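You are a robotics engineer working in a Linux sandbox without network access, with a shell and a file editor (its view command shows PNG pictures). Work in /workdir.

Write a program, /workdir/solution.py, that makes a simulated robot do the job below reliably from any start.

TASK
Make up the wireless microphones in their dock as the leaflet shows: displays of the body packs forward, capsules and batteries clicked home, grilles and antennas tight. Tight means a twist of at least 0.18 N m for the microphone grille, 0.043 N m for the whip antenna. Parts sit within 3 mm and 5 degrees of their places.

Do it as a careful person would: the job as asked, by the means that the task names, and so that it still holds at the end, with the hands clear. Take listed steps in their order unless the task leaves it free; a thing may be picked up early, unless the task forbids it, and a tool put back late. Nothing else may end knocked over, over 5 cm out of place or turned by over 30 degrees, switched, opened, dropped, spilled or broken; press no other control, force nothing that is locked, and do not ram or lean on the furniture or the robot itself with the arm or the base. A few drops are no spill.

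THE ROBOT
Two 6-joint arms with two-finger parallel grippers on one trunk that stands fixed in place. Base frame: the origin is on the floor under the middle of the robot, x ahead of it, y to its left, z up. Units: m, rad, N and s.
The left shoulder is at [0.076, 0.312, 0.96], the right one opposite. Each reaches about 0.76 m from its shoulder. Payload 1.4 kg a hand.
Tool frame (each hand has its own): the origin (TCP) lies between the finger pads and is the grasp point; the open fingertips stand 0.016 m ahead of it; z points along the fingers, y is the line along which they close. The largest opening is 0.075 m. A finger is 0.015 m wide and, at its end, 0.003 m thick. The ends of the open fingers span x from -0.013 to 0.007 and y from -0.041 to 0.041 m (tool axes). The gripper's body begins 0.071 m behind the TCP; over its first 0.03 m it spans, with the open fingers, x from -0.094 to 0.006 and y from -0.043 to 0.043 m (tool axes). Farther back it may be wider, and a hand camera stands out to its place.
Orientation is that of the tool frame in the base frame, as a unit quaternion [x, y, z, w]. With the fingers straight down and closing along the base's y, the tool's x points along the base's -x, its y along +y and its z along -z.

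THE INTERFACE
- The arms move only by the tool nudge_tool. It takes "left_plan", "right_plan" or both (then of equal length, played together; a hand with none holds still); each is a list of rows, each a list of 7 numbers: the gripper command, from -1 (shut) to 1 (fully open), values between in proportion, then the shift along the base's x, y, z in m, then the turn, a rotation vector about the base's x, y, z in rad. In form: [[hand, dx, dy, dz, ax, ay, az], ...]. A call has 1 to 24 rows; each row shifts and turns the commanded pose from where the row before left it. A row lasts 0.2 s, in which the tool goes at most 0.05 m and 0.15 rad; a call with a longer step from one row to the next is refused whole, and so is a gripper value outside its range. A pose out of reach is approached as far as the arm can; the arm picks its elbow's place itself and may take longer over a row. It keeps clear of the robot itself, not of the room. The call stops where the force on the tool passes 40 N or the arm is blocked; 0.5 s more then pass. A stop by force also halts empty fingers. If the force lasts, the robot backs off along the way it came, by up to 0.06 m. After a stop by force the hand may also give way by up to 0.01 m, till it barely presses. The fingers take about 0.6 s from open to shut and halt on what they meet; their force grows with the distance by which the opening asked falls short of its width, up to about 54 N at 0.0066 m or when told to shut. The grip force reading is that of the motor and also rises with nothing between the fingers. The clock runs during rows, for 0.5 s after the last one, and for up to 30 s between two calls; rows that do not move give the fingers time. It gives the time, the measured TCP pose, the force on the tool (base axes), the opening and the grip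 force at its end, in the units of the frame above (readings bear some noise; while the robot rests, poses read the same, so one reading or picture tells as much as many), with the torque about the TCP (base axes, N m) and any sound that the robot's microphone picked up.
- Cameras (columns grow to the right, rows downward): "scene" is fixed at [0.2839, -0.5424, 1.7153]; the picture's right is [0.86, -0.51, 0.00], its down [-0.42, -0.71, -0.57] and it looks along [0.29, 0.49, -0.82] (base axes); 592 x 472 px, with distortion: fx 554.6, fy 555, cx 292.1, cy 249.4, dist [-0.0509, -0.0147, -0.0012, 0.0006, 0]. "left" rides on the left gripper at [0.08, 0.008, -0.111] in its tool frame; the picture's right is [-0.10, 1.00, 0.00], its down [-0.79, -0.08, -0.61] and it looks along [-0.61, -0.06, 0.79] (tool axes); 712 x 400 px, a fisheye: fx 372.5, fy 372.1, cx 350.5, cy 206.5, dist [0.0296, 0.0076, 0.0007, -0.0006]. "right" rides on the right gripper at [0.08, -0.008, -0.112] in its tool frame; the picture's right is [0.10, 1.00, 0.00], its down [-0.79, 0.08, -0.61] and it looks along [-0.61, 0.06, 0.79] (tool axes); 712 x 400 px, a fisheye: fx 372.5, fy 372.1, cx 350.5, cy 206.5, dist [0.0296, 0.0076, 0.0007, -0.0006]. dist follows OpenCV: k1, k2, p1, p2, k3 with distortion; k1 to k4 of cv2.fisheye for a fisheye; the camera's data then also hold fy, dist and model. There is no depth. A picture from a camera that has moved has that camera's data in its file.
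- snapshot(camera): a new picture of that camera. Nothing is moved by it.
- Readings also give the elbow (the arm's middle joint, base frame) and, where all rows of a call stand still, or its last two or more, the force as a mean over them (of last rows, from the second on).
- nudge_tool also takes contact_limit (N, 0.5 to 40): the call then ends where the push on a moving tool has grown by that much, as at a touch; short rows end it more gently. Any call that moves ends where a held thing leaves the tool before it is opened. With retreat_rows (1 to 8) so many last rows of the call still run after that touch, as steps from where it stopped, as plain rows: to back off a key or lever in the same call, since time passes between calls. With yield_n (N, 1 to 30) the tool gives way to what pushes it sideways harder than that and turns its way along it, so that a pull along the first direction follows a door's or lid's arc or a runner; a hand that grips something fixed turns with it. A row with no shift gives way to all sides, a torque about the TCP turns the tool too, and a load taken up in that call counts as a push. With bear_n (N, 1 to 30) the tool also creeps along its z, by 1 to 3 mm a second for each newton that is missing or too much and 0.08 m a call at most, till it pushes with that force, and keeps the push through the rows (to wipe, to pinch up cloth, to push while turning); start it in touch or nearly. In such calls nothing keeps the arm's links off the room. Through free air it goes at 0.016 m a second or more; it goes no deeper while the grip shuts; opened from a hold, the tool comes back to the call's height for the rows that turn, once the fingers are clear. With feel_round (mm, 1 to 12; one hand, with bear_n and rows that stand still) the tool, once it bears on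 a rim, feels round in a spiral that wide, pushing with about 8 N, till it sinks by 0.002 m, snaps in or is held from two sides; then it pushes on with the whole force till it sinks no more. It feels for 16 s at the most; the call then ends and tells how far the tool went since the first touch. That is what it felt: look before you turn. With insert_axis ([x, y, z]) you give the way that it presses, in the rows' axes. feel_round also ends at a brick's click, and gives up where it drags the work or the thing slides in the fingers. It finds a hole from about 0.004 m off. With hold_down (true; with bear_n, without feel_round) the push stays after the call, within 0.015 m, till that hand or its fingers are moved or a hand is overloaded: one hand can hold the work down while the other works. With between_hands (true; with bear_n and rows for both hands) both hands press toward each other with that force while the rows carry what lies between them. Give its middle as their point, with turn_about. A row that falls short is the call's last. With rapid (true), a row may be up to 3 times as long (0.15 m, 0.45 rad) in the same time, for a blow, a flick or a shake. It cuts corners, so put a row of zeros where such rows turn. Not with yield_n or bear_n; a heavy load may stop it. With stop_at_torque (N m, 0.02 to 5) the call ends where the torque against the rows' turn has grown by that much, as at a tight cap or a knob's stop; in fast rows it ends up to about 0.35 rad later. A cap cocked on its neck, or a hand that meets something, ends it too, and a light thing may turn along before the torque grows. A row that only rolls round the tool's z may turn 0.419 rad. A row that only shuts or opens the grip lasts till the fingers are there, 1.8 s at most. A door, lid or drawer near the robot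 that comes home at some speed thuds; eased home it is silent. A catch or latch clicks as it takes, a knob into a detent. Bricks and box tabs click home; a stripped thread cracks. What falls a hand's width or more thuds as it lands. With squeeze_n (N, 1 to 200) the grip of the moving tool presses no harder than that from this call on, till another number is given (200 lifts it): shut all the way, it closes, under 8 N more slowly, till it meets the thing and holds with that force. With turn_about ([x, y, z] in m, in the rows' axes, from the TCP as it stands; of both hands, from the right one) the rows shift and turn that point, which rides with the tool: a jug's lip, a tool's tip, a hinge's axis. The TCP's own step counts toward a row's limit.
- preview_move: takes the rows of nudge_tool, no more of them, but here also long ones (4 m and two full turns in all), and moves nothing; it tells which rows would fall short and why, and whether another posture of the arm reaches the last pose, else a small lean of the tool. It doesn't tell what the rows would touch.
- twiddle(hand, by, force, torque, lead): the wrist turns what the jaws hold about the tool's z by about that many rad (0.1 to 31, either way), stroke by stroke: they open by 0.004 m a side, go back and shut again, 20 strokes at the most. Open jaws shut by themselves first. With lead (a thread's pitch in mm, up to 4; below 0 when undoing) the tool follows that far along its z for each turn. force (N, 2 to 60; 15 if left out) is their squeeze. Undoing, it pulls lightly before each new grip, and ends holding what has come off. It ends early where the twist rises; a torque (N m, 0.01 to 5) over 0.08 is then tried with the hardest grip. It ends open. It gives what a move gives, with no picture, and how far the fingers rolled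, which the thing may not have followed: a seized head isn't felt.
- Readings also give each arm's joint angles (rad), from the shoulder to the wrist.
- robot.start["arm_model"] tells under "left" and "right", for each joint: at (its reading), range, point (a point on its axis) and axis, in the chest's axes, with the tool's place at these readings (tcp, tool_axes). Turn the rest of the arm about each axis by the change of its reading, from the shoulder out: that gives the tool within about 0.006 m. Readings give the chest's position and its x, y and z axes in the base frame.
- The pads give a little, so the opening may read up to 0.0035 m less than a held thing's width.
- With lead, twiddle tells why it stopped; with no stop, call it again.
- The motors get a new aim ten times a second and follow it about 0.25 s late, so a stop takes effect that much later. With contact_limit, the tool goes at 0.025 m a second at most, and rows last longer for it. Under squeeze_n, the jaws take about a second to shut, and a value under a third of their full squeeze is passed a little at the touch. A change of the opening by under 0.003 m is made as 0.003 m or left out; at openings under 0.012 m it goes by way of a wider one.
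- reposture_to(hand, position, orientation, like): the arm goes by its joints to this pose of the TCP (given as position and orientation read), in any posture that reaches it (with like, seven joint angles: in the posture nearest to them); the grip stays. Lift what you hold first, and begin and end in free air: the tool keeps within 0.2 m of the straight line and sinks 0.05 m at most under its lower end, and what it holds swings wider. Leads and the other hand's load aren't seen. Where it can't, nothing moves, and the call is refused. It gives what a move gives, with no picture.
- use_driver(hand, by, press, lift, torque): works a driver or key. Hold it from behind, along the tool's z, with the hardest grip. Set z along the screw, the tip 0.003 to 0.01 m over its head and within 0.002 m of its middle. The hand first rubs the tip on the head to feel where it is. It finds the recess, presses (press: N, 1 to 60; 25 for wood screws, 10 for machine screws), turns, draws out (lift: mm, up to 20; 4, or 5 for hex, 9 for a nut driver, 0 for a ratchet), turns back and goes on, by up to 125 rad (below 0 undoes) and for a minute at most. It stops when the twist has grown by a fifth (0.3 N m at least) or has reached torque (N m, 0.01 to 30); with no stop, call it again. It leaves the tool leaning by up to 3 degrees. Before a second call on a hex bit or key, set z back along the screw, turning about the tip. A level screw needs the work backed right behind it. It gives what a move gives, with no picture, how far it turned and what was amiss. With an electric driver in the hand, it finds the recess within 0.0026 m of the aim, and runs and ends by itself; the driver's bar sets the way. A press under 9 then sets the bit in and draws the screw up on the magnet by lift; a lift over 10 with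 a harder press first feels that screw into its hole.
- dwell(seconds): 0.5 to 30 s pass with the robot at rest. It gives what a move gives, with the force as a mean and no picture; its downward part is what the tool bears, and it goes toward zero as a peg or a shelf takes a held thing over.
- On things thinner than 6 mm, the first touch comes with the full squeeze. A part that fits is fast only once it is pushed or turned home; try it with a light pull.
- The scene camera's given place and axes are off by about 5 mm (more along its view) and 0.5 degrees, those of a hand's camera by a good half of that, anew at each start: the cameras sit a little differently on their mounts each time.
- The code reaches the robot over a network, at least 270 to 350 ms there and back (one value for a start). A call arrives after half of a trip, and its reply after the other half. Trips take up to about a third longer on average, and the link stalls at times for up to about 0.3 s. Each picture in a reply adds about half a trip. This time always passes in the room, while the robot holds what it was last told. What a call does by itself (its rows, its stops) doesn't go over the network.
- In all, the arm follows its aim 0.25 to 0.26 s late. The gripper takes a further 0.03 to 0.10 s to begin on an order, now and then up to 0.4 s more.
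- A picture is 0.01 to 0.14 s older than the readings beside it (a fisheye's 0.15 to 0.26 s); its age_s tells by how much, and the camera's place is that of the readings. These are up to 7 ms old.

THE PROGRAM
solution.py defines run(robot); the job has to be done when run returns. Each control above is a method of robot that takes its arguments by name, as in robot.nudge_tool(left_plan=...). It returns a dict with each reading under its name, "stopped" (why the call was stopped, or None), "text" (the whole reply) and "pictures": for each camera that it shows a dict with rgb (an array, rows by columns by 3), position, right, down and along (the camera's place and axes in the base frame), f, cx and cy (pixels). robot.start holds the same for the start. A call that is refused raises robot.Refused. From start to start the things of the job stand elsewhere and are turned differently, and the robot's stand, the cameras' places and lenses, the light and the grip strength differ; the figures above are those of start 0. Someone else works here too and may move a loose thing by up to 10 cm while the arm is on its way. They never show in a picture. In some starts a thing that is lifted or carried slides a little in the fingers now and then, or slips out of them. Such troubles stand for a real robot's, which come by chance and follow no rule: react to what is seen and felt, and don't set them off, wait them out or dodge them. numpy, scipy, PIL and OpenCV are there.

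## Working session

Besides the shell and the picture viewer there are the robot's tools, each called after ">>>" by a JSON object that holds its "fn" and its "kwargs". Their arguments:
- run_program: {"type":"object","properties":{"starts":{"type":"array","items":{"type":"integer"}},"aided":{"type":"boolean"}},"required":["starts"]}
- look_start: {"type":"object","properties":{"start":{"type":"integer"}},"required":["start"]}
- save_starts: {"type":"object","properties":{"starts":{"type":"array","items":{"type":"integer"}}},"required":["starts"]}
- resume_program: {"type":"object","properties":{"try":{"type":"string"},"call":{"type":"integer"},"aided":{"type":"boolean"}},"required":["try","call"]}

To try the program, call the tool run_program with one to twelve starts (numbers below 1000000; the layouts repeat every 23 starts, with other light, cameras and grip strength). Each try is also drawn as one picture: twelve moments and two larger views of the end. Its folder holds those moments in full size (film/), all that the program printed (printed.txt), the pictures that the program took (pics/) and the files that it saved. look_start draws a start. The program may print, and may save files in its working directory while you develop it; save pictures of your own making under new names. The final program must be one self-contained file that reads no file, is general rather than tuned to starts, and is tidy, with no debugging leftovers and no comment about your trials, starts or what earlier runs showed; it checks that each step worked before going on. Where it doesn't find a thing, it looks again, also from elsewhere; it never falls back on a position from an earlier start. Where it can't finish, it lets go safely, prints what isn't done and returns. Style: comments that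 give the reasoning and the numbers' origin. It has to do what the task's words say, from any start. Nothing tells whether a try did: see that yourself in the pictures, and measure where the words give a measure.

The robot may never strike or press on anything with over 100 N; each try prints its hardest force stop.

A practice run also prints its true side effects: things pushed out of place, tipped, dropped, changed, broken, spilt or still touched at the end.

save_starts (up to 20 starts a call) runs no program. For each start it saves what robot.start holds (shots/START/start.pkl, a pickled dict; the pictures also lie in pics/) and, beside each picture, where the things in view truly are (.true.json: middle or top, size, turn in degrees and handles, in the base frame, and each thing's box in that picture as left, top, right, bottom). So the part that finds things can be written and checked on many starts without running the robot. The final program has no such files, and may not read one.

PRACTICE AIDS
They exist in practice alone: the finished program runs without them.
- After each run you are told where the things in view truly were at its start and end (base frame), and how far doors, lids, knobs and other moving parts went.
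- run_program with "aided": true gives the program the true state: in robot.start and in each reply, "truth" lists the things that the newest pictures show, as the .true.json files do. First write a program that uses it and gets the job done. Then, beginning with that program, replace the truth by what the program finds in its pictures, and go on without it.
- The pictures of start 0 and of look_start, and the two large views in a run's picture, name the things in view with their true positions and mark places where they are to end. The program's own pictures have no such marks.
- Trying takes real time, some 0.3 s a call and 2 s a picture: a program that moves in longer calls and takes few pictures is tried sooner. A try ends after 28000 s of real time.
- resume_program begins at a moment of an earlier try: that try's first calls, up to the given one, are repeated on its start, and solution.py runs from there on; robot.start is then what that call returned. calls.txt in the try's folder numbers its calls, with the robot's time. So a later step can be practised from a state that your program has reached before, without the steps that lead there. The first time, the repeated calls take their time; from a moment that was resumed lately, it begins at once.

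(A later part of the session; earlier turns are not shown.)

```bash
cd /workdir && python3 - <<'EOF'
import re
p='src/b_shapes.py'; s=open(p).read()
s=s.replace('''    def __init__(self, corners, colour, rounding=(0, 0), trust=1.0, flat=False, creases=False):''','''    def __init__(self, corners, colour, rounding=(0, 0), trust=1.0, flat=False, creases=False, tapered=False):''')
s=s.replace('''        self.rounding = np.array(rounding) * MM
''','''        self.rounding, self.tapered = np.array(rounding) * MM, tapered
''')
s=s.replace('''        """Signed distance to the solid's bounding box, rounded in plan and all over."""''','''        """Signed distance to the solid's bounding box, rounded in plan and all over; if `tapered`, to its faces too."""''')
s=s.replace('''        return np.hypot(np.maximum(r, 0), np.maximum(z, 0)) + np.minimum(np.maximum(r, z), 0) - all_over
''','''        boxed = np.hypot(np.maximum(r, 0), np.maximum(z, 0)) + np.minimum(np.maximum(r, z), 0) - all_over
        return np.maximum(boxed, (points @ self.normals.T - self.offsets).max(-1)) if self.tapered else boxed
''')
s=s.replace('''lathe([(6.55, 8), (6.55, 35), (2.7, 44)], (15, 15, 15)), tube(2, 44, 84, (15, 15, 15)),
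''','''lathe([(6.55, 8), (6.55, 35), (2.7, 44)], (15, 15, 15), tapered=True), tube(2, 44, 84, (15, 15, 15)),
''')
open(p,'w').write(s)
p='src/f_plan.py'; s=open(p).read()
s=s.replace('''((90, 270), 36, ((42, 0.2), (52, 0)), (SHALLOW, TIP, (2.5, 13, 1.0)))''','''((90, 270), 36, ((52, 0), (56, 0.2)), (SHALLOW, TIP, (2.5, 13, 1.0)))''')
open(p,'w').write(s)
EOF
sed -i 's/for z in (.04,.066):/for z,gp in ((.04,.004),(.066,.004),(.066,.006),(.071,.006),(.071,.008)):/; s/0.035,RELEASE_GAP/0.035,gp/; s/\[(g\/\/len(TILTS),/[(int(g\/\/len(TILTS)),/' dev/t11.py; python3 dev/t11.py | tail -20
```

```text
reach [102 120]
room [0 0]
[]
[]
reach [104 120]
room [ 0 66]
[]
[(1, 55), (1, 59), (1, 65), (1, 70), (1, 75), (1, 80), (1, 90), (2, 55), (2, 59), (2, 65), (2, 70), (2, 75), (2, 80), (2, 90), (3, 59), (3, 65), (3, 70), (3, 75), (3, 80), (4, 55), (4, 59), (4, 65), (4, 70), (4, 75), (4, 80), (4, 90), (5, 55), (5, 59), (5, 65), (5, 70), (5, 75), (5, 80), (5, 90), (7, 55), (7, 59), (7, 65), (7, 70), (7, 75), (7, 80), (7, 90), (8, 55), (8, 59), (8, 65), (8, 70), (8, 75), (8, 80), (8, 90), (9, 59), (9, 65), (9, 70), (9, 75), (9, 80), (10, 55), (10, 59), (10, 65), (10, 70), (10, 75), (10, 80), (10, 90), (11, 55), (11, 59), (11, 65), (11, 70), (11, 75), (11, 80), (11, 90)]
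reach [104 120]
room [ 0 34]
[]
[(2, 75), (2, 80), (2, 90), (4, 55), (4, 59), (4, 65), (4, 70), (4, 75), (4, 80), (4, 90), (5, 55), (5, 59), (5, 65), (5, 70), (5, 75), (5, 80), (5, 90), (8, 75), (8, 80), (8, 90), (10, 55), (10, 59), (10, 65), (10, 70), (10, 75), (10, 80), (10, 90), (11, 55), (11, 59), (11, 65), (11, 70), (11, 75), (11, 80), (11, 90)]
reach [104 120]
room [ 0 70]
[]
[(1, 55), (1, 59), (1, 65), (1, 70), (1, 75), (1, 80), (1, 90), (2, 55), (2, 59), (2, 65), (2, 70), (2, 75), (2, 80), (2, 90), (3, 59), (3, 65), (3, 70), (3, 75), (3, 80), (3, 90), (4, 55), (4, 59), (4, 65), (4, 70), (4, 75), (4, 80), (4, 90), (5, 40), (5, 55), (5, 59), (5, 65), (5, 70), (5, 75), (5, 80), (5, 90), (7, 55), (7, 59), (7, 65), (7, 70), (7, 75), (7, 80), (7, 90), (8, 55), (8, 59), (8, 65), (8, 70), (8, 75), (8, 80), (8, 90), (9, 59), (9, 65), (9, 70), (9, 75), (9, 80), (9, 90), (10, 55), (10, 59), (10, 65), (10, 70), (10, 75), (10, 80), (10, 90), (11, 40), (11, 55), (11, 59), (11, 65), (11, 70), (11, 75), (11, 80), (11, 90)]
reach [104 120]
room [ 0 64]
[]
[(1, 59), (1, 65), (1, 70), (1, 75), (1, 80), (1, 90), (2, 55), (2, 59), (2, 65), (2, 70), (2, 75), (2, 80), (2, 90), (3, 65), (3, 70), (3, 75), (3, 80), (3, 90), (4, 59), (4, 65), (4, 70), (4, 75), (4, 80), (4, 90), (5, 40), (5, 55), (5, 59), (5, 65), (5, 70), (5, 75), (5, 80), (5, 90), (7, 59), (7, 65), (7, 70), (7, 75), (7, 80), (7, 90), (8, 55), (8, 59), (8, 65), (8, 70), (8, 75), (8, 80), (8, 90), (9, 65), (9, 70), (9, 75), (9, 80), (9, 90), (10, 59), (10, 65), (10, 70), (10, 75), (10, 80), (10, 90), (11, 40), (11, 55), (11, 59), (11, 65), (11, 70), (11, 75), (11, 80), (11, 90)]
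```

```bash
cd /workdir && sed -i 's/shift(-0.0088, 0, 0.066)/shift(-0.0088, 0, 0.069)/; s/0\.015/0.012/g; s/(8, 4, 0)/(5, 0)/; s/    global H/    global H, RELEASE_GAP; RELEASE_GAP = 0.005/' dev/x10.py && dev/build.sh dev/common.py dev/x10.py
```

```text
(no output)
```

>>> {"fn": "resume_program", "kwargs": {"try": "032_start17", "call": 218, "aided": true}}

```text
start 17: the program crashed; ended at 639 s after 40 calls; force stops 0; side effects: radio cell0 is still touched; picture: runs/035_start17/film.png
truly, at the start (base frame, m): charging dock middle [0.605, -0.018, 0.765], turned -88.0 degrees; microphone handle middle [0.477, 0.207, 0.758], turned -93.0 degrees; red channel ring middle [0.472, -0.031, 0.748], turned -81.0 degrees; microphone handle middle [0.658, 0.235, 0.758], turned -102.0 degrees; blue channel ring middle [0.409, 0.045, 0.748], turned 44.0 degrees; black body pack middle [0.696, -0.288, 0.786], turned -70.0 degrees; beige body pack middle [0.439, -0.49, 0.786], turned 59.0 degrees; microphone capsule middle [0.484, 0.026, 0.752], turned 101.0 degrees; microphone grille middle [0.455, -0.103, 0.77], turned -102.0 degrees; microphone capsule middle [0.458, 0.137, 0.752], turned 41.0 degrees; microphone grille middle [0.598, -0.286, 0.77], turned -166.0 degrees; whip antenna middle [0.489, -0.281, 0.788], turned -90.0 degrees; slim battery middle [0.422, -0.199, 0.749], turned -32.0 degrees; whip antenna middle [0.488, -0.321, 0.788], turned -90.0 degrees; slim battery middle [0.69, -0.389, 0.749], turned 143.0 degrees; parts holder middle [0.488, -0.343, 0.75], turned -90.0 degrees
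truly, at the end (base frame, m): charging dock middle [0.605, -0.018, 0.765], turned -88.0 degrees; microphone handle middle [0.477, 0.207, 0.758], turned -93.0 degrees; red channel ring middle [0.472, -0.031, 0.748], turned -81.0 degrees; microphone handle middle [0.658, 0.235, 0.758], turned -102.0 degrees; blue channel ring middle [0.409, 0.045, 0.748], turned 44.0 degrees; black body pack middle [0.616, -0.048, 0.796], turned -90.0 degrees; beige body pack middle [0.439, -0.49, 0.786], turned 59.0 degrees; microphone capsule middle [0.484, 0.026, 0.752], turned 101.0 degrees; microphone grille middle [0.455, -0.103, 0.77], turned -102.0 degrees; microphone capsule middle [0.458, 0.137, 0.752], turned 41.0 degrees; microphone grille middle [0.598, -0.286, 0.77], turned -166.0 degrees; whip antenna middle [0.614, -0.07, 0.876], turned -61.0 degrees; slim battery middle [0.614, -0.037, 0.89], turned 90.0 degrees; whip antenna middle [0.489, -0.321, 0.788], turned -91.0 degrees; slim battery middle [0.69, -0.389, 0.749], turned 143.0 degrees; leaflet middle [0.895, 0.056, 0.875], turned -79.0 degrees
Traceback (most recent call last):
  File "solution.py", line 1599, in run
    H.enter(arm, seat, 0.012, 0.5 * MM); checkpoint(robot, (w, arm, thing, pack, spin))
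    ~~~~~~~^^^^^^^^^^^^^^^^^^^^^^^^^^^^
  File "solution.py", line 1463, in enter
    eyes = self.call_witness(arm, place(seat(), [(0, 0, entry), (0, 0, entry + 0.008)])) + [arm]
           ~~~~~~~~~~~~~~~~~^^^^^^^^^^^^^^^^^^^^^^^^^^^^^^^^^^^^^^^^^^^^^^^^^^^^^^^^^^^^
  File "solution.py", line 1429, in call_witness
    return [other] * self.go_and_view(other, points, lambda azimuth, elevation, distance: (
                     ~~~~~~~~~~~~~~~~^^^^^^^^^^^^^^^^^^^^^^^^^^^^^^^^^^^^^^^^^^^^^^^^^^^^^^
  File "solution.py", line 1417, in go_and_view
    for q in islice(self.world.viewpoints(arm, np.array(points), cost), 4):
             ~~~~~~^^^^^^^^^^^^^^^^^^^^^^^^^^^^^^^^^^^^^^^^^^^^^^^^^^^^^^^
  File "solution.py", line 1076, in viewpoints
    view = View(self.robot.start['pictures'][arm.side], cameras[k])
                ~~~~~~~~~~~~~~~~~~~~~~~~~~~~^^^^^^^^^^
KeyError: 'left'
```

```bash
cd /workdir && sed -i "s#H = Hands(w)\$#H = Hands(w); robot.start = pickle.load(open('/workdir/shots/17/start.pkl', 'rb'))#" dev/x10.py && dev/build.sh dev/common.py dev/x10.py; cat runs/035*/dbg.txt
```

```text
   look 1 [220] right 0.1s 
  leg right tilt -90 g 54 cost 0.6 1.8 to [ 394.7 -169.7  749. ]
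  leg right tilt 90 g 229 cost 1.8 2.5 to [614.5 -39.4 821.5]
   look 2 [223] right 0.3s poor:dock 101/0.58, capsule 44/0.44
   look 3 [225] right 0.1s 
   shut: width 35.3 (want 36.0) miss [-0.2  0.8  0.4 -1.8  5.4 -3.2]
   look 4 [233] right 0.2s poor:grille 58/0.53
   in hand [-0.1  0.1  0.5  2.7  1.8 -3.9] width 35.3
   look 5 [235] right 0.1s poor:capsule 11/0.27
   put down [-0.9  0.  -0.1  3.7  3.  -1.3]
   look 6 [240] right 0.1s poor:blue ring 15/0.00
  leg right tilt 90 g 229 cost 0.6 2.5 to [615.1 -37.2 821.5]
   look 7 [244] right 0.1s poor:beige pack 42/0.14
   look 8 [248] right 0.1s poor:holder 119/0.54
   shut: width 35.3 (want 36.0) miss [-0.1 -0.5  0.4  1.1 -4.7  1.3]
   look 9 [255] right 0.2s poor:holder 140/0.54
   in hand [  0.1   0.3   0.3   7.5 -13.8   7. ] width 35.3
spin -0.9999999999999993
   look 10 [258] right 0.1s 
```

>>> {"fn": "resume_program", "kwargs": {"try": "032_start17", "call": 218, "aided": true}}

```text
start 17: the program ran to its end; ended at 658 s after 56 calls; force stops 0; side effects: none; picture: runs/036_start17/film.png
truly, at the start (base frame, m): charging dock middle [0.605, -0.018, 0.765], turned -88.0 degrees; microphone handle middle [0.477, 0.207, 0.758], turned -93.0 degrees; red channel ring middle [0.472, -0.031, 0.748], turned -81.0 degrees; microphone handle middle [0.658, 0.235, 0.758], turned -102.0 degrees; blue channel ring middle [0.409, 0.045, 0.748], turned 44.0 degrees; black body pack middle [0.696, -0.288, 0.786], turned -70.0 degrees; beige body pack middle [0.439, -0.49, 0.786], turned 59.0 degrees; microphone capsule middle [0.484, 0.026, 0.752], turned 101.0 degrees; microphone grille middle [0.455, -0.103, 0.77], turned -102.0 degrees; microphone capsule middle [0.458, 0.137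, 0.752], turned 41.0 degrees; microphone grille middle [0.598, -0.286, 0.77], turned -166.0 degrees; whip antenna middle [0.489, -0.281, 0.788], turned -90.0 degrees; slim battery middle [0.422, -0.199, 0.749], turned -32.0 degrees; whip antenna middle [0.488, -0.321, 0.788], turned -90.0 degrees; slim battery middle [0.69, -0.389, 0.749], turned 143.0 degrees; parts holder middle [0.488, -0.343, 0.75], turned -90.0 degrees
truly, at the end (base frame, m): charging dock middle [0.605, -0.018, 0.765], turned -88.0 degrees; microphone handle middle [0.477, 0.207, 0.758], turned -93.0 degrees; red channel ring middle [0.472, -0.031, 0.748], turned -81.0 degrees; microphone handle middle [0.658, 0.235, 0.758], turned -102.0 degrees; blue channel ring middle [0.409, 0.045, 0.748], turned 44.0 degrees; black body pack middle [0.616, -0.048, 0.796], turned -89.0 degrees; beige body pack middle [0.439, -0.49, 0.786], turned 59.0 degrees; microphone capsule middle [0.484, 0.026, 0.752], turned 101.0 degrees; microphone grille middle [0.455, -0.103, 0.77], turned -102.0 degrees; microphone capsule middle [0.458, 0.137, 0.752], turned 41.0 degrees; microphone grille middle [0.598, -0.286, 0.77], turned -166.0 degrees; whip antenna middle [0.614, -0.07, 0.876], turned -60.0 degrees; slim battery middle [0.613, -0.038, 0.842], turned 91.0 degrees; whip antenna middle [0.489, -0.321, 0.788], turned -91.0 degrees; slim battery middle [0.69, -0.389, 0.749], turned 143.0 degrees; leaflet middle [0.895, 0.056, 0.875], turned -79.0 degrees
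```

```bash
cd /workdir && tail -n +12 runs/036*/dbg.txt | grep -v trim
```

```text
  leg right tilt 90 g 73 cost 0.6 2.5 to [615.2 -37.1 821.5]
   look 7 [242] right 0.1s poor:beige pack 43/0.15
   look 8 [244] right 0.1s poor:holder 126/0.55
   shut: width 35.3 (want 36.0) miss [ 2.5  0.4  0.2  1.8 -8.4 -7.3]
   look 9 [252] right 0.2s poor:beige pack 9/0.00, holder 143/0.56
   in hand [  0.3   0.2   0.1   6.8 -21.3 -21.4] width 35.3
spin 1.0
   look 10 [255] right 0.1s 
   look 11 [257] left 0.1s 
   look 12 [259] left 0.1s 
   look 13 [260] right 0.1s 
   line up [ -1.7  -0.4   4.6 -12.5   9.5  -0.2] batter(612 -39 869 y90 t1)
   look 14 [263] left 0.1s 
   look 15 [264] right 0.0s 
   line up [  0.6   0.4   3.2 -10.2   0.6  -2.3] batter(614 -38 867 y90 t0)
   down [ -0.5  -0.4  -1.4 -14.4   5.   -2.1] batter(613 -39 863 y90 t1)
   down [ -1.4  -0.6  -6.2 -17.3  10.1   0.8] batter(612 -39 858 y90 t1)
CHECKPOINT 266
   aim 5 at [-1.6  0.2  1.  -5.7  4.6  2.4] F [-1.29, -0.31, 1.68] w 35.3 batter(612 -38 853 y90 t0) black (615 -48 797 y-89 t1) 
   aim 0 at [ 0.6  0.1 -0.8  1.3 -0.4 -1.7] F [-3.3, -1.73, 2.16] w 35.3 batter(614 -39 852 y90 t0) black (616 -48 797 y-89 t0) 
   look 16 [269] right 0.1s poor:finger 12/0.55
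   look 17 [270] left 0.1s 
CHECKPOINT 270
   look 18 [273] right 0.1s 
[-9.2  0.5 59.7] true battery c=[0.613, -0.038, 0.842] z=[0.81, 0.874] yaw 91.0 tilt 1; est-true [1.6 0.4 1.3]
   look 19 [274] left 0.1s 
[-9.   0.3 59.2]
CHECKPOINT 274
```

```bash
cd /workdir && python3 dev/t9.py 036 4 330 15:batt 17:batt 18:batt 19:batt; ls runs/036*/pics | tail -4
```

```text
323_right.json
323_right.png
324_left.json
324_left.png
```

View /workdir/view/a.png

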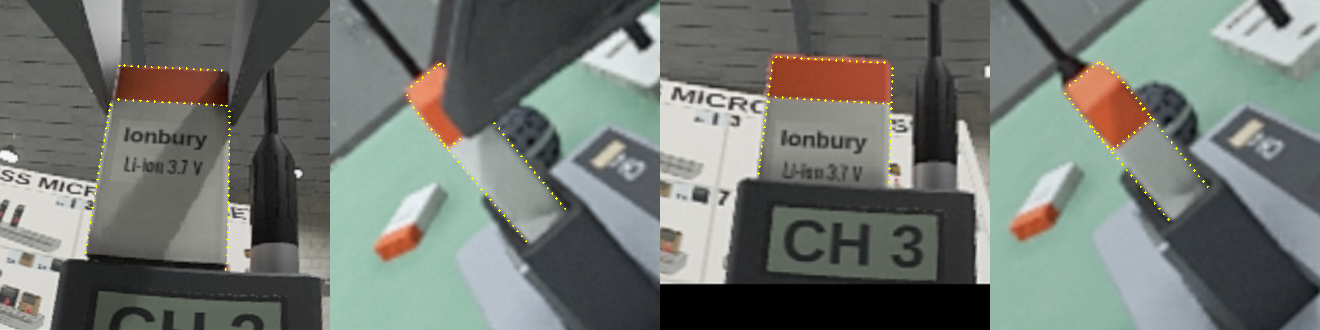

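```bash
cd /workdir && cat > dev/x11.py <<'EOF'
def run(robot):
    global H
    robot = Spy(robot); w, arm, thing, pack, spin = restore(robot, '036', 274); H = Hands(w)
    arm.shut(10)
    top = pack.T @ shift(-0.0088, 0, 0)
    tool = lambda z: top @ shift(0, 0, z) @ leaning(np.pi / 2, 60 * DEG) @ shift(-0.0065, 0, -0.0165)
    z = thing.local[2, 3] + 0.0616
    arm.follow(arm.line(tool(z + 0.02) @ shift(0, 0, -0.03))); arm.follow(arm.line(tool(z + 0.005)), speed=0.4); w.look(arm); w.look(w.other(arm))
    top = pack.T @ shift(-0.0088, 0, 0)
    arm.settle(tool(z + 0.005), MM, MM, (0.0065, 0, 0.0165))
    tip = lambda: place(inverse(top) @ arm.T, (0.0065, 0, 0.0165))
    f = 0
    for k in range(40):
        was = tip()[2]
        said = arm.follow(arm.line(tool(was - 0.004), arm.T), speed=0.25, free=False, rest=2, push=(-f * UP, place(top, (0, 0, was))))
        print('f', f, 'tip', tip() * 1e3, 'F', arm.force, tr(w, thing, pack), said)
        if was - tip()[2] < 0.0015: f += 2
        if f > 22 or abs(tip()[1]) > 0.007: break
        if said: break
    z = tip()[2]
    for ff in (f / 2, 0): arm.follow([arm.joints(tool(z))], push=(-ff * UP, place(top, (0, 0, z))))
    arm.follow(arm.line(tool(z + 0.01))); arm.follow(arm.line(tool(z + 0.01) @ shift(0, 0, -0.04))); arm.open_to(0.06)
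    thing.rest_on(pack, shift(-0.0088, 0, z - 0.0616), spread_of((.3, .3, 5), .5)); w.look(arm); w.look(w.other(arm)); print(thing.local[:3, 3] * 1e3, vs_truth(w, thing))
    checkpoint(robot, (w, arm, thing, pack, spin))
EOF
dev/build.sh dev/common.py dev/x11.py
```

```text
(no output)
```

>>> {"fn": "resume_program", "kwargs": {"try": "036_start17", "call": 274, "aided": true}}

```text
start 17: the program ran to its end; ended at 696 s after 25 calls; force stops 0; side effects: none; picture: runs/037_start17/film.png
truly, at the start (base frame, m): charging dock middle [0.605, -0.018, 0.765], turned -88.0 degrees; microphone handle middle [0.477, 0.207, 0.758], turned -93.0 degrees; red channel ring middle [0.472, -0.031, 0.748], turned -81.0 degrees; microphone handle middle [0.658, 0.235, 0.758], turned -102.0 degrees; blue channel ring middle [0.409, 0.045, 0.748], turned 44.0 degrees; black body pack middle [0.696, -0.288, 0.786], turned -70.0 degrees; beige body pack middle [0.439, -0.49, 0.786], turned 59.0 degrees; microphone capsule middle [0.484, 0.026, 0.752], turned 101.0 degrees; microphone grille middle [0.455, -0.103, 0.77], turned -102.0 degrees; microphone capsule middle [0.458, 0.137, 0.752], turned 41.0 degrees; microphone grille middle [0.598, -0.286, 0.77], turned -166.0 degrees; whip antenna middle [0.489, -0.281, 0.788], turned -90.0 degrees; slim battery middle [0.422, -0.199, 0.749], turned -32.0 degrees; whip antenna middle [0.488, -0.321, 0.788], turned -90.0 degrees; slim battery middle [0.69, -0.389, 0.749], turned 143.0 degrees; parts holder middle [0.488, -0.343, 0.75], turned -90.0 degrees
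truly, at the end (base frame, m): charging dock middle [0.605, -0.018, 0.765], turned -88.0 degrees; microphone handle middle [0.477, 0.207, 0.758], turned -93.0 degrees; red channel ring middle [0.472, -0.031, 0.748], turned -81.0 degrees; microphone handle middle [0.658, 0.235, 0.758], turned -102.0 degrees; blue channel ring middle [0.409, 0.045, 0.748], turned 44.0 degrees; black body pack middle [0.616, -0.048, 0.796], turned -89.0 degrees; beige body pack middle [0.439, -0.49, 0.786], turned 59.0 degrees; microphone capsule middle [0.484, 0.026, 0.752], turned 101.0 degrees; microphone grille middle [0.455, -0.103, 0.77], turned -102.0 degrees; microphone capsule middle [0.458, 0.137, 0.752], turned 41.0 degrees; microphone grille middle [0.598, -0.286, 0.77], turned -166.0 degrees; whip antenna middle [0.614, -0.07, 0.876], turned -60.0 degrees; slim battery middle [0.614, -0.039, 0.817], turned 91.0 degrees; whip antenna middle [0.489, -0.321, 0.788], turned -91.0 degrees; slim battery middle [0.69, -0.389, 0.749], turned 143.0 degrees; leaflet middle [0.895, 0.056, 0.875], turned -79.0 degrees
```

```bash
cd /workdir && cat runs/037*/dbg.txt | grep -v trim
```

```text
   look 1 [278] right 0.2s poor:handle 72/0.40
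   look 2 [279] left 0.1s 
f 0 tip [ -0.6   0.  121.3] F [-1.1  0.2  1.6] batter(613 -39 842 y90 t1) black (616 -48 796 y-89 t0) 
f 0 tip [ -1.9   1.8 121.3] F [ 1.4 -0.1  2.8] batter(613 -39 842 y90 t1) black (616 -48 796 y-89 t0) 
f 2 tip [ -1.3   0.5 119.2] F [1.3 1.6 4. ] batter(614 -38 840 y90 t1) black (616 -48 796 y-89 t0) 
f 2 tip [ -1.3   0.4 119.1] F [-2.1 -2.4  2.6] batter(614 -38 840 y90 t1) black (616 -48 796 y-89 t0) 
f 4 tip [ -0.9  -1.  112.4] F [0.5 1.  4.4] batter(613 -38 834 y91 t1) black (616 -48 796 y-89 t0) 
f 4 tip [ -2.8   2.9 112. ] F [-0.8 -1.1  5.6] batter(614 -38 834 y91 t1) black (616 -48 796 y-89 t0) 
f 6 tip [ -1.8   2.  110.5] F [-0.1  1.   7.4] batter(614 -38 834 y91 t1) black (616 -48 796 y-89 t0) 
f 6 tip [ -1.8   1.9 110.3] F [-1.7 -1.3  7.7] batter(614 -38 833 y91 t1) black (616 -48 796 y-89 t0) 
f 8 tip [ -1.6   1.3 108.8] F [-0.7 -1.9  9.2] batter(614 -38 833 y91 t1) black (616 -48 796 y-89 t0) 
f 10 tip [ -1.1   1.4 106.6] F [-0.7 -0.1 11.7] batter(614 -38 832 y91 t1) black (616 -48 796 y-89 t0) 
f 10 tip [ -2.    2.5 106.3] F [-0.3 -1.4 11.4] batter(614 -38 832 y91 t1) black (616 -48 796 y-89 t0) 
   [292] heard: snap
f 12 tip [ 2.3 -3.7 91.5] F [-1.3 -0.3 12.7] batter(614 -39 817 y91 t0) black (616 -48 796 y-89 t0) snap
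   look 3 [298] right 0.1s 
   look 4 [299] left 0.1s 
[-8.7  0.1 33.6] true battery c=[0.614, -0.039, 0.817] z=[0.786, 0.849] yaw 91.0 tilt 0; est-true [ 0.3  0.4 -0.1]
CHECKPOINT 299
```

```bash
cd /workdir
cat > dev/x12.py <<'EOF'
def run(robot):
    global H
    robot = Spy(robot); w, arm, thing, pack, spin = restore(robot, '037', 299); H = Hands(w)
    arm.shut(10)
    for tilt, step in ((75, 3), (45, 4)):
        top = pack.T @ shift(-0.0088, 0.002, 0)
        tool = lambda z: top @ shift(0, 0, z) @ leaning(np.pi / 2, tilt * DEG) @ shift(-0.0065, 0, -0.0165)
        z = 0.0952
        print('room', w.room(arm, arm.joints(tool(z + .005))[None], 0), arm.joints(tool(z)) * 10)
        arm.follow(arm.line(tool(z + 0.02) @ shift(0, 0, -0.03))); arm.follow(arm.line(tool(z + 0.005)), speed=0.4); w.look(arm); w.look(w.other(arm))
        top = pack.T @ shift(-0.0088, 0.002, 0)
        arm.settle(tool(z + 0.005), MM, MM, (0.0065, 0, 0.0165))
        tip = lambda: place(inverse(top) @ arm.T, (0.0065, 0, 0.0165))
        try:
            for f in range(0, 34, step):
                said = arm.follow([arm.joints(tool(min(z, tip()[2]) - .001))], speed=0.25, free=False, rest=2, push=(-f * UP, place(top, (0, 0, z))))
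                print('f', f, 'tip', tip() * 1e3, 'F', arm.force, 'lag', (arm.command - arm.q) * 1e3, tr(w, thing, pack), said)
                if abs(tip()[1]) > 0.007: break
            arm.follow([arm.joints(tool(z))] * 6, push=[(-ff * UP, place(top, (0, 0, z))) for ff in np.linspace(f, 0, 6)])
        except Stopped as e: print('stopped', e, tip() * 1e3, arm.force)
        arm.follow(arm.line(tool(z + 0.01))); arm.follow(arm.line(tool(z + 0.01) @ shift(0, 0, -0.04)))
        w.look(arm); print(vs_truth(w, thing))
EOF
dev/build.sh dev/common.py dev/x12.py
```

```text
(no output)
```

>>> {"fn": "resume_program", "kwargs": {"try": "037_start17", "call": 299, "aided": true}}

```text
start 17: the program ran to its end; ended at 752 s after 37 calls; force stops 0; side effects: none; picture: runs/038_start17/film.png
truly, at the start (base frame, m): charging dock middle [0.605, -0.018, 0.765], turned -88.0 degrees; microphone handle middle [0.477, 0.207, 0.758], turned -93.0 degrees; red channel ring middle [0.472, -0.031, 0.748], turned -81.0 degrees; microphone handle middle [0.658, 0.235, 0.758], turned -102.0 degrees; blue channel ring middle [0.409, 0.045, 0.748], turned 44.0 degrees; black body pack middle [0.696, -0.288, 0.786], turned -70.0 degrees; beige body pack middle [0.439, -0.49, 0.786], turned 59.0 degrees; microphone capsule middle [0.484, 0.026, 0.752], turned 101.0 degrees; microphone grille middle [0.455, -0.103, 0.77], turned -102.0 degrees; microphone capsule middle [0.458, 0.137, 0.752], turned 41.0 degrees; microphone grille middle [0.598, -0.286, 0.77], turned -166.0 degrees; whip antenna middle [0.489, -0.281, 0.788], turned -90.0 degrees; slim battery middle [0.422, -0.199, 0.749], turned -32.0 degrees; whip antenna middle [0.488, -0.321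, 0.788], turned -90.0 degrees; slim battery middle [0.69, -0.389, 0.749], turned 143.0 degrees; parts holder middle [0.488, -0.343, 0.75], turned -90.0 degrees
truly, at the end (base frame, m): charging dock middle [0.605, -0.018, 0.765], turned -88.0 degrees; microphone handle middle [0.477, 0.207, 0.758], turned -93.0 degrees; red channel ring middle [0.472, -0.031, 0.748], turned -81.0 degrees; microphone handle middle [0.658, 0.235, 0.758], turned -102.0 degrees; blue channel ring middle [0.409, 0.045, 0.748], turned 44.0 degrees; black body pack middle [0.616, -0.048, 0.796], turned -88.0 degrees; beige body pack middle [0.439, -0.49, 0.786], turned 59.0 degrees; microphone capsule middle [0.484, 0.026, 0.752], turned 101.0 degrees; microphone grille middle [0.455, -0.103, 0.77], turned -102.0 degrees; microphone capsule middle [0.458, 0.137, 0.752], turned 41.0 degrees; microphone grille middle [0.598, -0.286, 0.77], turned -166.0 degrees; whip antenna middle [0.615, -0.07, 0.876], turned -60.0 degrees; slim battery middle [0.614, -0.039, 0.818], turned 92.0 degrees; whip antenna middle [0.489, -0.321, 0.788], turned -91.0 degrees; slim battery middle [0.69, -0.389, 0.749], turned 143.0 degrees; leaflet middle [0.895, 0.056, 0.875], turned -79.0 degrees
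```

```bash
cd /workdir && cat runs/038*/dbg.txt | grep -v trim
```

```text
room [0.] [ 5.7  8.6 17.  -6.7 -5.3  1.8]
   look 1 [303] right 0.2s poor:handle 66/0.36, finger 9/0.30, finger 8/0.33
   look 2 [304] left 0.1s 
f 0 tip [-0.5  0.3 97. ] F [-0.8 -0.9  1.3] lag [-8.6 16.9 -8.5 22.3  4.4  3. ] batter(614 -39 817 y91 t0) black (616 -48 796 y-89 t0) 
f 3 tip [-0.9  1.3 95.5] F [-2.4 -1.3  4.3] lag [-6.7 37.9 -0.  81.2  6.4  2.3] batter(614 -39 817 y91 t0) black (616 -48 796 y-89 t0) 
f 6 tip [ 0.5  0.6 94.4] F [2.3 1.  7.9] lag [ -3.6  58.6  22.9 162.7   9.3   0.5] batter(614 -39 817 y91 t0) black (616 -48 796 y-89 t0) 
f 9 tip [-0.6  0.  92.6] F [-2.2 -1.1  9.3] lag [ -2.1  81.8  29.1 198.4  17.7   1.3] batter(614 -39 817 y91 t0) black (616 -48 796 y-89 t0) 
f 12 tip [-0.2 -0.2 91.3] F [-0.1 -1.2 13.5] lag [ -1.1 104.5  53.1 257.9  24.   -0.7] batter(614 -39 817 y91 t0) black (616 -48 796 y-89 t0) 
f 15 tip [-1.1  0.6 88.8] F [ 0.1  0.  15.3] lag [ -2.3 123.3  65.  316.   34.7  -2.6] batter(614 -39 817 y91 t1) black (616 -48 796 y-89 t0) 
f 18 tip [-0.1 -0.2 86.5] F [-0.2  0.6 19.6] lag [ -1.6 145.8  81.3 389.2  42.1  -1.7] batter(614 -39 817 y91 t1) black (616 -48 796 y-89 t0) 
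   [316] stops so far: 1 | stopped in row 3 (right hand): the arm was blocked (hand on something outside); the commanded pose is now the measured one
stopped stopped in row 3 (right hand): the arm was blocked (hand on something outside); the commanded pose is now the measured one [ -3.    7.4 105.9] [-3.6 -2.1  2.1]
   look 3 [319] right 0.1s 
true battery c=[0.614, -0.039, 0.817] z=[0.786, 0.849] yaw 91.0 tilt 0; est-true [0.4 0.5 0.7]
room [0.] [ 5.1  9.6 10.3  4.4 -3.3  3.8]
   look 4 [322] right 0.1s poor:handle 48/0.54
   look 5 [323] left 0.3s 
f 0 tip [-1.5  4.  94.5] F [-0.9 -1.   2.7] lag [  2.5 -22.4  64.3 -62.7 -28.4  31.6] batter(613 -39 817 y92 t0) black (615 -48 796 y-88 t0) 
f 4 tip [-2.1  3.3 93.2] F [1.5 1.1 3.7] lag [  0.6 -28.3  87.5 -16.9 -13.5  29.9] batter(613 -39 817 y92 t0) black (615 -47 796 y-88 t0) 
f 8 tip [-2.3  4.2 90.6] F [1.4 0.3 8.7] lag [ -0.9 -11.8 127.3  21.1  -1.   35.7] batter(613 -38 817 y92 t1) black (615 -47 796 y-88 t0) 
f 12 tip [-1.7  6.8 84.4] F [ 1.9  1.  12.5] lag [ -0.9   7.8 149.6  83.7   5.7  35.1] batter(613 -38 817 y92 t1) black (615 -47 796 y-88 t0) 
f 16 tip [-2.4 11.3 77.5] F [ 0.2  0.1 14.8] lag [  2.6  23.6 185.7 143.8  18.7  35.8] batter(612 -38 817 y92 t0) black (615 -47 796 y-88 t0) 
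   look 6 [336] right 0.2s 
true battery c=[0.614, -0.039, 0.818] z=[0.786, 0.849] yaw 92.0 tilt 1; est-true [ 1.9 -0.1  0.3]
```

```bash
cd /workdir
grep -v look runs/032*/dbg.txt | cut -c1-110 | head -42; cat dev/x5.py; grep -v look runs/021*/dbg.txt | cut -c1-150 | head -30
```

```text
first miss [-1.2  1.9  0.2  4.7] T 0.09 w 11.9 gf 17.1 antenn(613 -70 878 y-94 t1) black (616 -48 797 y-89 t1)
[22.1  0.  84.7] [30.   9.7 10.4]
swing 2.378566357179939 59.99999999999999 59.99999999999999 160.0 110.0
0 sq 5 miss [-0.6  0.4 -0.3  7.7] T 0.05 w 12.3 gf 5.9 antenn(615 -71 878 y167 t1) black (616 -48 797 y-90 t1)
1 sq 5 miss [-1.   1.4 -0.7  8.3] T 0.07 w 12.3 gf 9.7 antenn(615 -71 878 y67 t1) black (616 -48 797 y-90 t1) 
2 sq 5 miss [-0.8  1.3 -0.7  7.7] T 0.05 w 12.3 gf 6.3 antenn(614 -70 878 y-31 t0) black (616 -48 797 y-90 t0)
      local [22.2  0.  84.1]
3 sq 5 miss [ 0.   1.4 -0.4 11.3] T 0.05 w 12.3 gf 5.3 antenn(613 -70 878 y-122 t0) black (616 -48 797 y-90 t0
4 sq 5 miss [-0.5  1.2 -0.8  6. ] T 0.05 w 12.3 gf 6.4 antenn(613 -70 877 y140 t1) black (616 -48 797 y-90 t1)
5 sq 5 miss [-1.1  2.1 -2.1 11.3] T 0.03 w 12.6 gf 5.6 antenn(614 -70 877 y40 t0) black (616 -48 797 y-90 t0) 
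      local [22.  -0.1 83.5]
6 sq 5 miss [ 0.   1.1 -0.6  3.3] T 0.03 w 12.3 gf 8.5 antenn(613 -70 877 y-58 t1) black (616 -48 797 y-90 t1)
7 sq 5 miss [-0.2  1.1 -0.7  8. ] T 0.04 w 12.3 gf 6.0 antenn(612 -70 877 y-152 t1) black (615 -48 797 y-90 t1
8 sq 5 miss [ 0.5  1.5 -0.5  2.7] T 0.10 w 12.3 gf 6.2 antenn(614 -70 877 y113 t0) black (616 -48 797 y-90 t0)
      local [22.  -0.1 82.9]
9 sq 5 miss [-0.3  0.8 -1.1  6.1] T 0.10 w 12.6 gf 6.0 antenn(612 -70 877 y15 t1) black (615 -48 797 y-89 t1) 
10 sq 5 miss [-1.   2.4 -1.5  8.7] T 0.13 w 12.3 gf 6.3 antenn(614 -70 876 y-53 t0) black (616 -48 797 y-90 t0
11 sq 5 miss [-0.1  2.1 -0.2  5. ] T 0.14 w 12.3 gf 6.2 antenn(614 -70 876 y-56 t0) black (616 -47 797 y-90 t0
      local [21.9 -0.2 82.5]
12 sq 5 miss [-0.6  1.9 -0.9 11.5] T 0.13 w 12.3 gf 5.2 antenn(614 -70 876 y-56 t0) black (616 -48 797 y-90 t0
13 sq 5 miss [-0.2  2.   0.5 11.1] T 0.07 w 12.3 gf 6.1 antenn(613 -69 876 y-56 t0) black (616 -47 797 y-90 t0
14 sq 5 miss [-1.2  2.2 -1.4 12.2] T 0.09 w 12.3 gf 6.6 antenn(614 -70 876 y-56 t0) black (616 -48 797 y-90 t0
      local [21.8 -0.2 82.5]
15 sq 8 miss [ 0.2  1.8 -1.1  7.2] T 0.12 w 12.3 gf 9.0 antenn(613 -70 876 y-62 t0) black (616 -48 797 y-90 t0
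16 sq 8 miss [-0.5  2.2 -1.  10. ] T 0.15 w 12.3 gf 9.8 antenn(614 -70 876 y-62 t0) black (616 -47 797 y-90 t0
17 sq 12 miss [ 0.2  1.8 -0.   7. ] T 0.12 w 12.3 gf 10.5 antenn(614 -70 876 y-62 t0) black (616 -48 797 y-90 
      local [21.7 -0.5 82.5]
18 sq 12 miss [ 0.4  0.8 -0.4  9.6] T 0.14 w 12.3 gf 11.3 antenn(611 -70 876 y-61 t1) black (615 -48 797 y-89 
19 sq 16 miss [0.8 0.4 0.2 1.4] T 0.10 w 11.9 gf 13.7 antenn(610 -69 877 y-60 t2) black (615 -48 797 y-89 t2) 
20 sq 16 miss [ 2.1 -0.1  1.2  1.7] T 0.09 w 11.5 gf 13.2 antenn(610 -70 877 y-60 t2) black (615 -48 797 y-89 
      local [21.2 -0.7 82.5]
21 sq 22 miss [ 1.3  0.2 -0.7  6.1] T 0.07 w 11.5 gf 22.0 antenn(612 -70 876 y-61 t1) black (615 -48 797 y-90 
22 sq 22 miss [1.2 0.3 0.1 5.8] T 0.11 w 11.9 gf 19.1 antenn(612 -69 876 y-61 t1) black (615 -48 797 y-90 t1) 
CHECKPOINT 218
23 sq 30 miss [ 1.7  0.7  0.4 12.6] T 0.24 w 11.5 gf 30.6 antenn(613 -70 876 y-62 t0) black (616 -48 797 y-91 
      local [21.4 -0.8 82.4]
24 sq 30 miss [-0.3  1.8 -0.6 12.6] T 0.23 w 11.5 gf 29.3 antenn(613 -70 876 y-62 t0) black (616 -48 797 y-91 
25 sq 40 miss [-0.1  2.1  0.1 14.3] T 0.20 w 11.5 gf 29.5 antenn(613 -69 876 y-62 t0) black (616 -48 797 y-91 
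26 sq 40 miss [-0.8  1.7  0.3 13.8] T 0.18 w 11.5 gf 30.4 antenn(614 -69 876 y-62 t0) black (616 -48 797 y-91 
      local [21.2 -1.2 82.4]
def run(robot):
    global H
    robot = Spy(robot); w, arm, holder, thing, handle, G, a0, a1, door = restore(robot, '020', 255); H = Hands(w)
    at = lambda a, dz=0: thing.T @ rot_z(a * DEG) @ G
    def arc(a, b, dz=0, **k):
        n = int(abs(b - a) / 6) + 1
        return arm.follow(arm.joints(np.array([at(x, dz) for x in np.linspace(a, b, n + 1)[1:]])), free=False, **k)
    a0, a1, now = a0 / DEG, a1 / DEG, door / DEG
    def say(tag, said=''):
        holder.take(robot.last); print(tag, 'gf', robot.last[arm.side + '_grasp_force'], robot.last[holder.side + '_grasp_force'], 'T %.2f holder %.2f' % (arm.torque[2], holder.torque[2]), 'F', arm.force, holder.force, tr(w, thing, handle), said)
    holder.shut(200)
    for sq in (5, 5, 5):
        arc(now, a1); arm.shut(sq); said = arc(a1, a0, speed=0.7); now = a0; say('low'); arm.open_to(0.059)
    arc(now, a1); arm.shut(200); say('shut')
    for a in np.arange(a1, a0, -2.5): say('%.0f' % (a - a1), arc(a, a - 2.5))
    for k in range(4):
        arm.open_to(0.059); arc(a0, a1); arm.shut(200); say('fast', arc(a1, a0))
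    w.look(arm)
low gf 6.0 52.4 T 0.07 holder 0.01 F [-9.9  2.5 -2.5] [-2.5 -2.8  1.7] grille(612 105 927 y-153 t1) handle(611 105 834 y-149 t1) 
low gf 4.8 52.7 T 0.11 holder -0.03 F [0.3 0.2 0. ] [-4.7 -2.6  2.4] grille(612 105 927 y180 t1) handle(611 105 834 y-149 t1) 
low gf 5.5 53.0 T 0.07 holder -0.04 F [-4.6  0.2  1.1] [-1.8 -1.7  1.8] grille(612 105 927 y175 t1) handle(611 105 834 y-149 t1) 
shut gf 53.9 52.4 T -0.25 holder 0.04 F [ 2.7 -0.1  3.6] [-4.8 -1.9  3.6] grille(612 106 927 y176 t1) handle(611 105 834 y-148 t1) 
0 gf 53.8 52.9 T 0.10 holder -0.08 F [ 1.6 -0.9 -0.1] [-1.6 -0.3  1.6] grille(612 106 927 y176 t1) handle(611 105 834 y-149 t1) 
-2 gf 54.5 52.8 T 0.47 holder -0.33 F [ 9.7 -5.7  1.9] [-2.  -0.6  0.3] grille(612 106 927 y174 t1) handle(611 105 834 y-149 t1) 
-5 gf 53.9 52.7 T 0.46 holder -0.29 F [ 4.9 -3.5  1.8] [-2.4 -1.7  2.1] grille(612 106 927 y172 t1) handle(611 105 834 y-149 t1) 
-8 gf 54.0 52.7 T 0.49 holder -0.36 F [ 5.  -4.1  0.9] [-2.2 -1.   1.4] grille(612 106 927 y169 t1) handle(611 105 834 y-149 t1) 
-10 gf 54.3 53.1 T 0.58 holder -0.44 F [-1.1 -1.3  1.8] [-1.8  0.1  1.5] grille(612 105 927 y167 t1) handle(611 105 834 y-149 t1) 
-12 gf 54.0 52.4 T 0.66 holder -0.52 F [-4.1 -0.6  0.7] [-2.4 -0.1  1.3] grille(612 105 927 y165 t1) handle(611 105 834 y-149 t1) 
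-15 gf 54.1 52.6 T 0.69 holder -0.59 F [-5.6 -1.2 -0.1] [-2.4  0.   1.8] grille(612 105 927 y163 t1) handle(611 104 834 y-149 t1) 
-18 gf 53.7 53.4 T 0.77 holder -0.67 F [ 0.4 -2.8  2.2] [-1.7  1.1  0.9] grille(612 104 927 y161 t1) handle(611 104 834 y-151 t1) 
-20 gf 54.2 53.2 T 0.62 holder -0.54 F [-3.4 -1.3  1.9] [0.1 0.  0.2] grille(612 103 927 y157 t1) handle(610 104 834 y-154 t1) 
-22 gf 53.8 52.6 T 0.62 holder -0.52 F [-9.7  0.7  0.5] [ 0.3 -0.4  1.3] grille(612 103 927 y154 t1) handle(610 104 834 y-157 t1) 
-25 gf 54.5 51.0 T 0.48 holder -0.35 F [-7.9 -1.6 -0.9] [0.4 1.3 0.3] grille(612 103 927 y151 t1) handle(610 103 834 y-160 t1) 
-28 gf 54.0 49.1 T 0.28 holder -0.18 F [ 4.2 -2.9  2.5] [-1.3 -1.4 -0.3] grille(612 102 927 y148 t1) handle(610 103 834 y-163 t1) 
fast gf 53.4 51.5 T 0.71 holder -0.64 F [-7.1 -1.5 -0.8] [-0.6  0.   0.2] grille(610 102 928 y122 t1) handle(609 103 834 y178 t1) 
fast gf 54.2 48.6 T 0.82 holder -0.70 F [-9.5 -1.5 -1.2] [-1.4  0.1  0.8] grille(605 104 927 y102 t1) handle(608 104 834 y158 t1) 
fast gf 49.8 51.3 T 0.78 holder -0.68 F [-2.6 -2.9  0.1] [-1.2  1.1  1.2] grille(604 102 927 y91 t2) handle(607 103 834 y147 t2) 
fast gf 54.0 47.7 T 0.91 holder -0.71 F [-2.8 -3.4  0.2] [ 0.2  0.9 -0.9] grille(603 103 927 y72 t2) handle(606 104 834 y128 t2) 
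```

```bash
cd /workdir && for r in 013 014 015 016; do f=$(ls runs/$r*/printed.txt); grep -h -i -A14 'line up.*capsul' $f runs/$r*/dbg.txt 2>/dev/null | grep -v look | cut -c1-170 | tail -12; echo; done | tail -42
```

```text
CHECKPOINT 121
   aim 4 at [  0.2   0.3   6.5  -3.6 -10.2  -1.2] F [-0.1  0.3  0.7] w 19.2 capsul(608 105 928 y142 t4) handle(609 105 834 y-66 t0)
   aim 1 at [ 0.3 -1.   2.3 -3.  -8.8 -0.7] F [0.6 0.6 2.1] w 19.2 capsul(608 103 923 y142 t3) handle(609 104 834 y-66 t0)
   aim 0 at [-0.8  0.2 -1.4  2.1  0.6  2.4] F [0.1 0.2 6.8] w 19.2 capsul(608 104 922 y143 t3)
   aim 0 at [-1.5  0.9 -4.6  1.6 10.6  2.3] F [-0.6  0.   9.1] w 19.2 capsul(608 105 922 y142 t3)
   aim 0 at [-3.2  1.6 -6.2  6.6 25.4  0.2] F [ 1.  -0.9  9.5] w 19.2 capsul(607 105 922 y142 t3)
   aim 0 at [-2.   1.2 -7.5  9.7 25.9  0.3] F [-1.1  0.  14. ] w 19.2 capsul(608 105 922 y142 t3)
   aim 0 at [-3.5  1.  -9.9 10.5 36.4  0.5] F [ 0.9 -0.2 13.7] w 19.2 capsul(608 105 922 y142 t3)
   [129] heard: snap
   aim 0 at [ -4.9   1.9 -11.9  14.2  42.7  -0.9] F [ 1.4 -0.9 14.2] w 19.2 capsul(607 105 921 y142 t1)
true capsule c=[0.61, 0.104, 0.921] z=[0.908, 0.934] yaw 143.0 tilt 0; est-true [-2.6  1.1  0.5]
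  leg left tilt 55 g 15 cost 0.4 1.2 to [607.5 105.  899.6]
```

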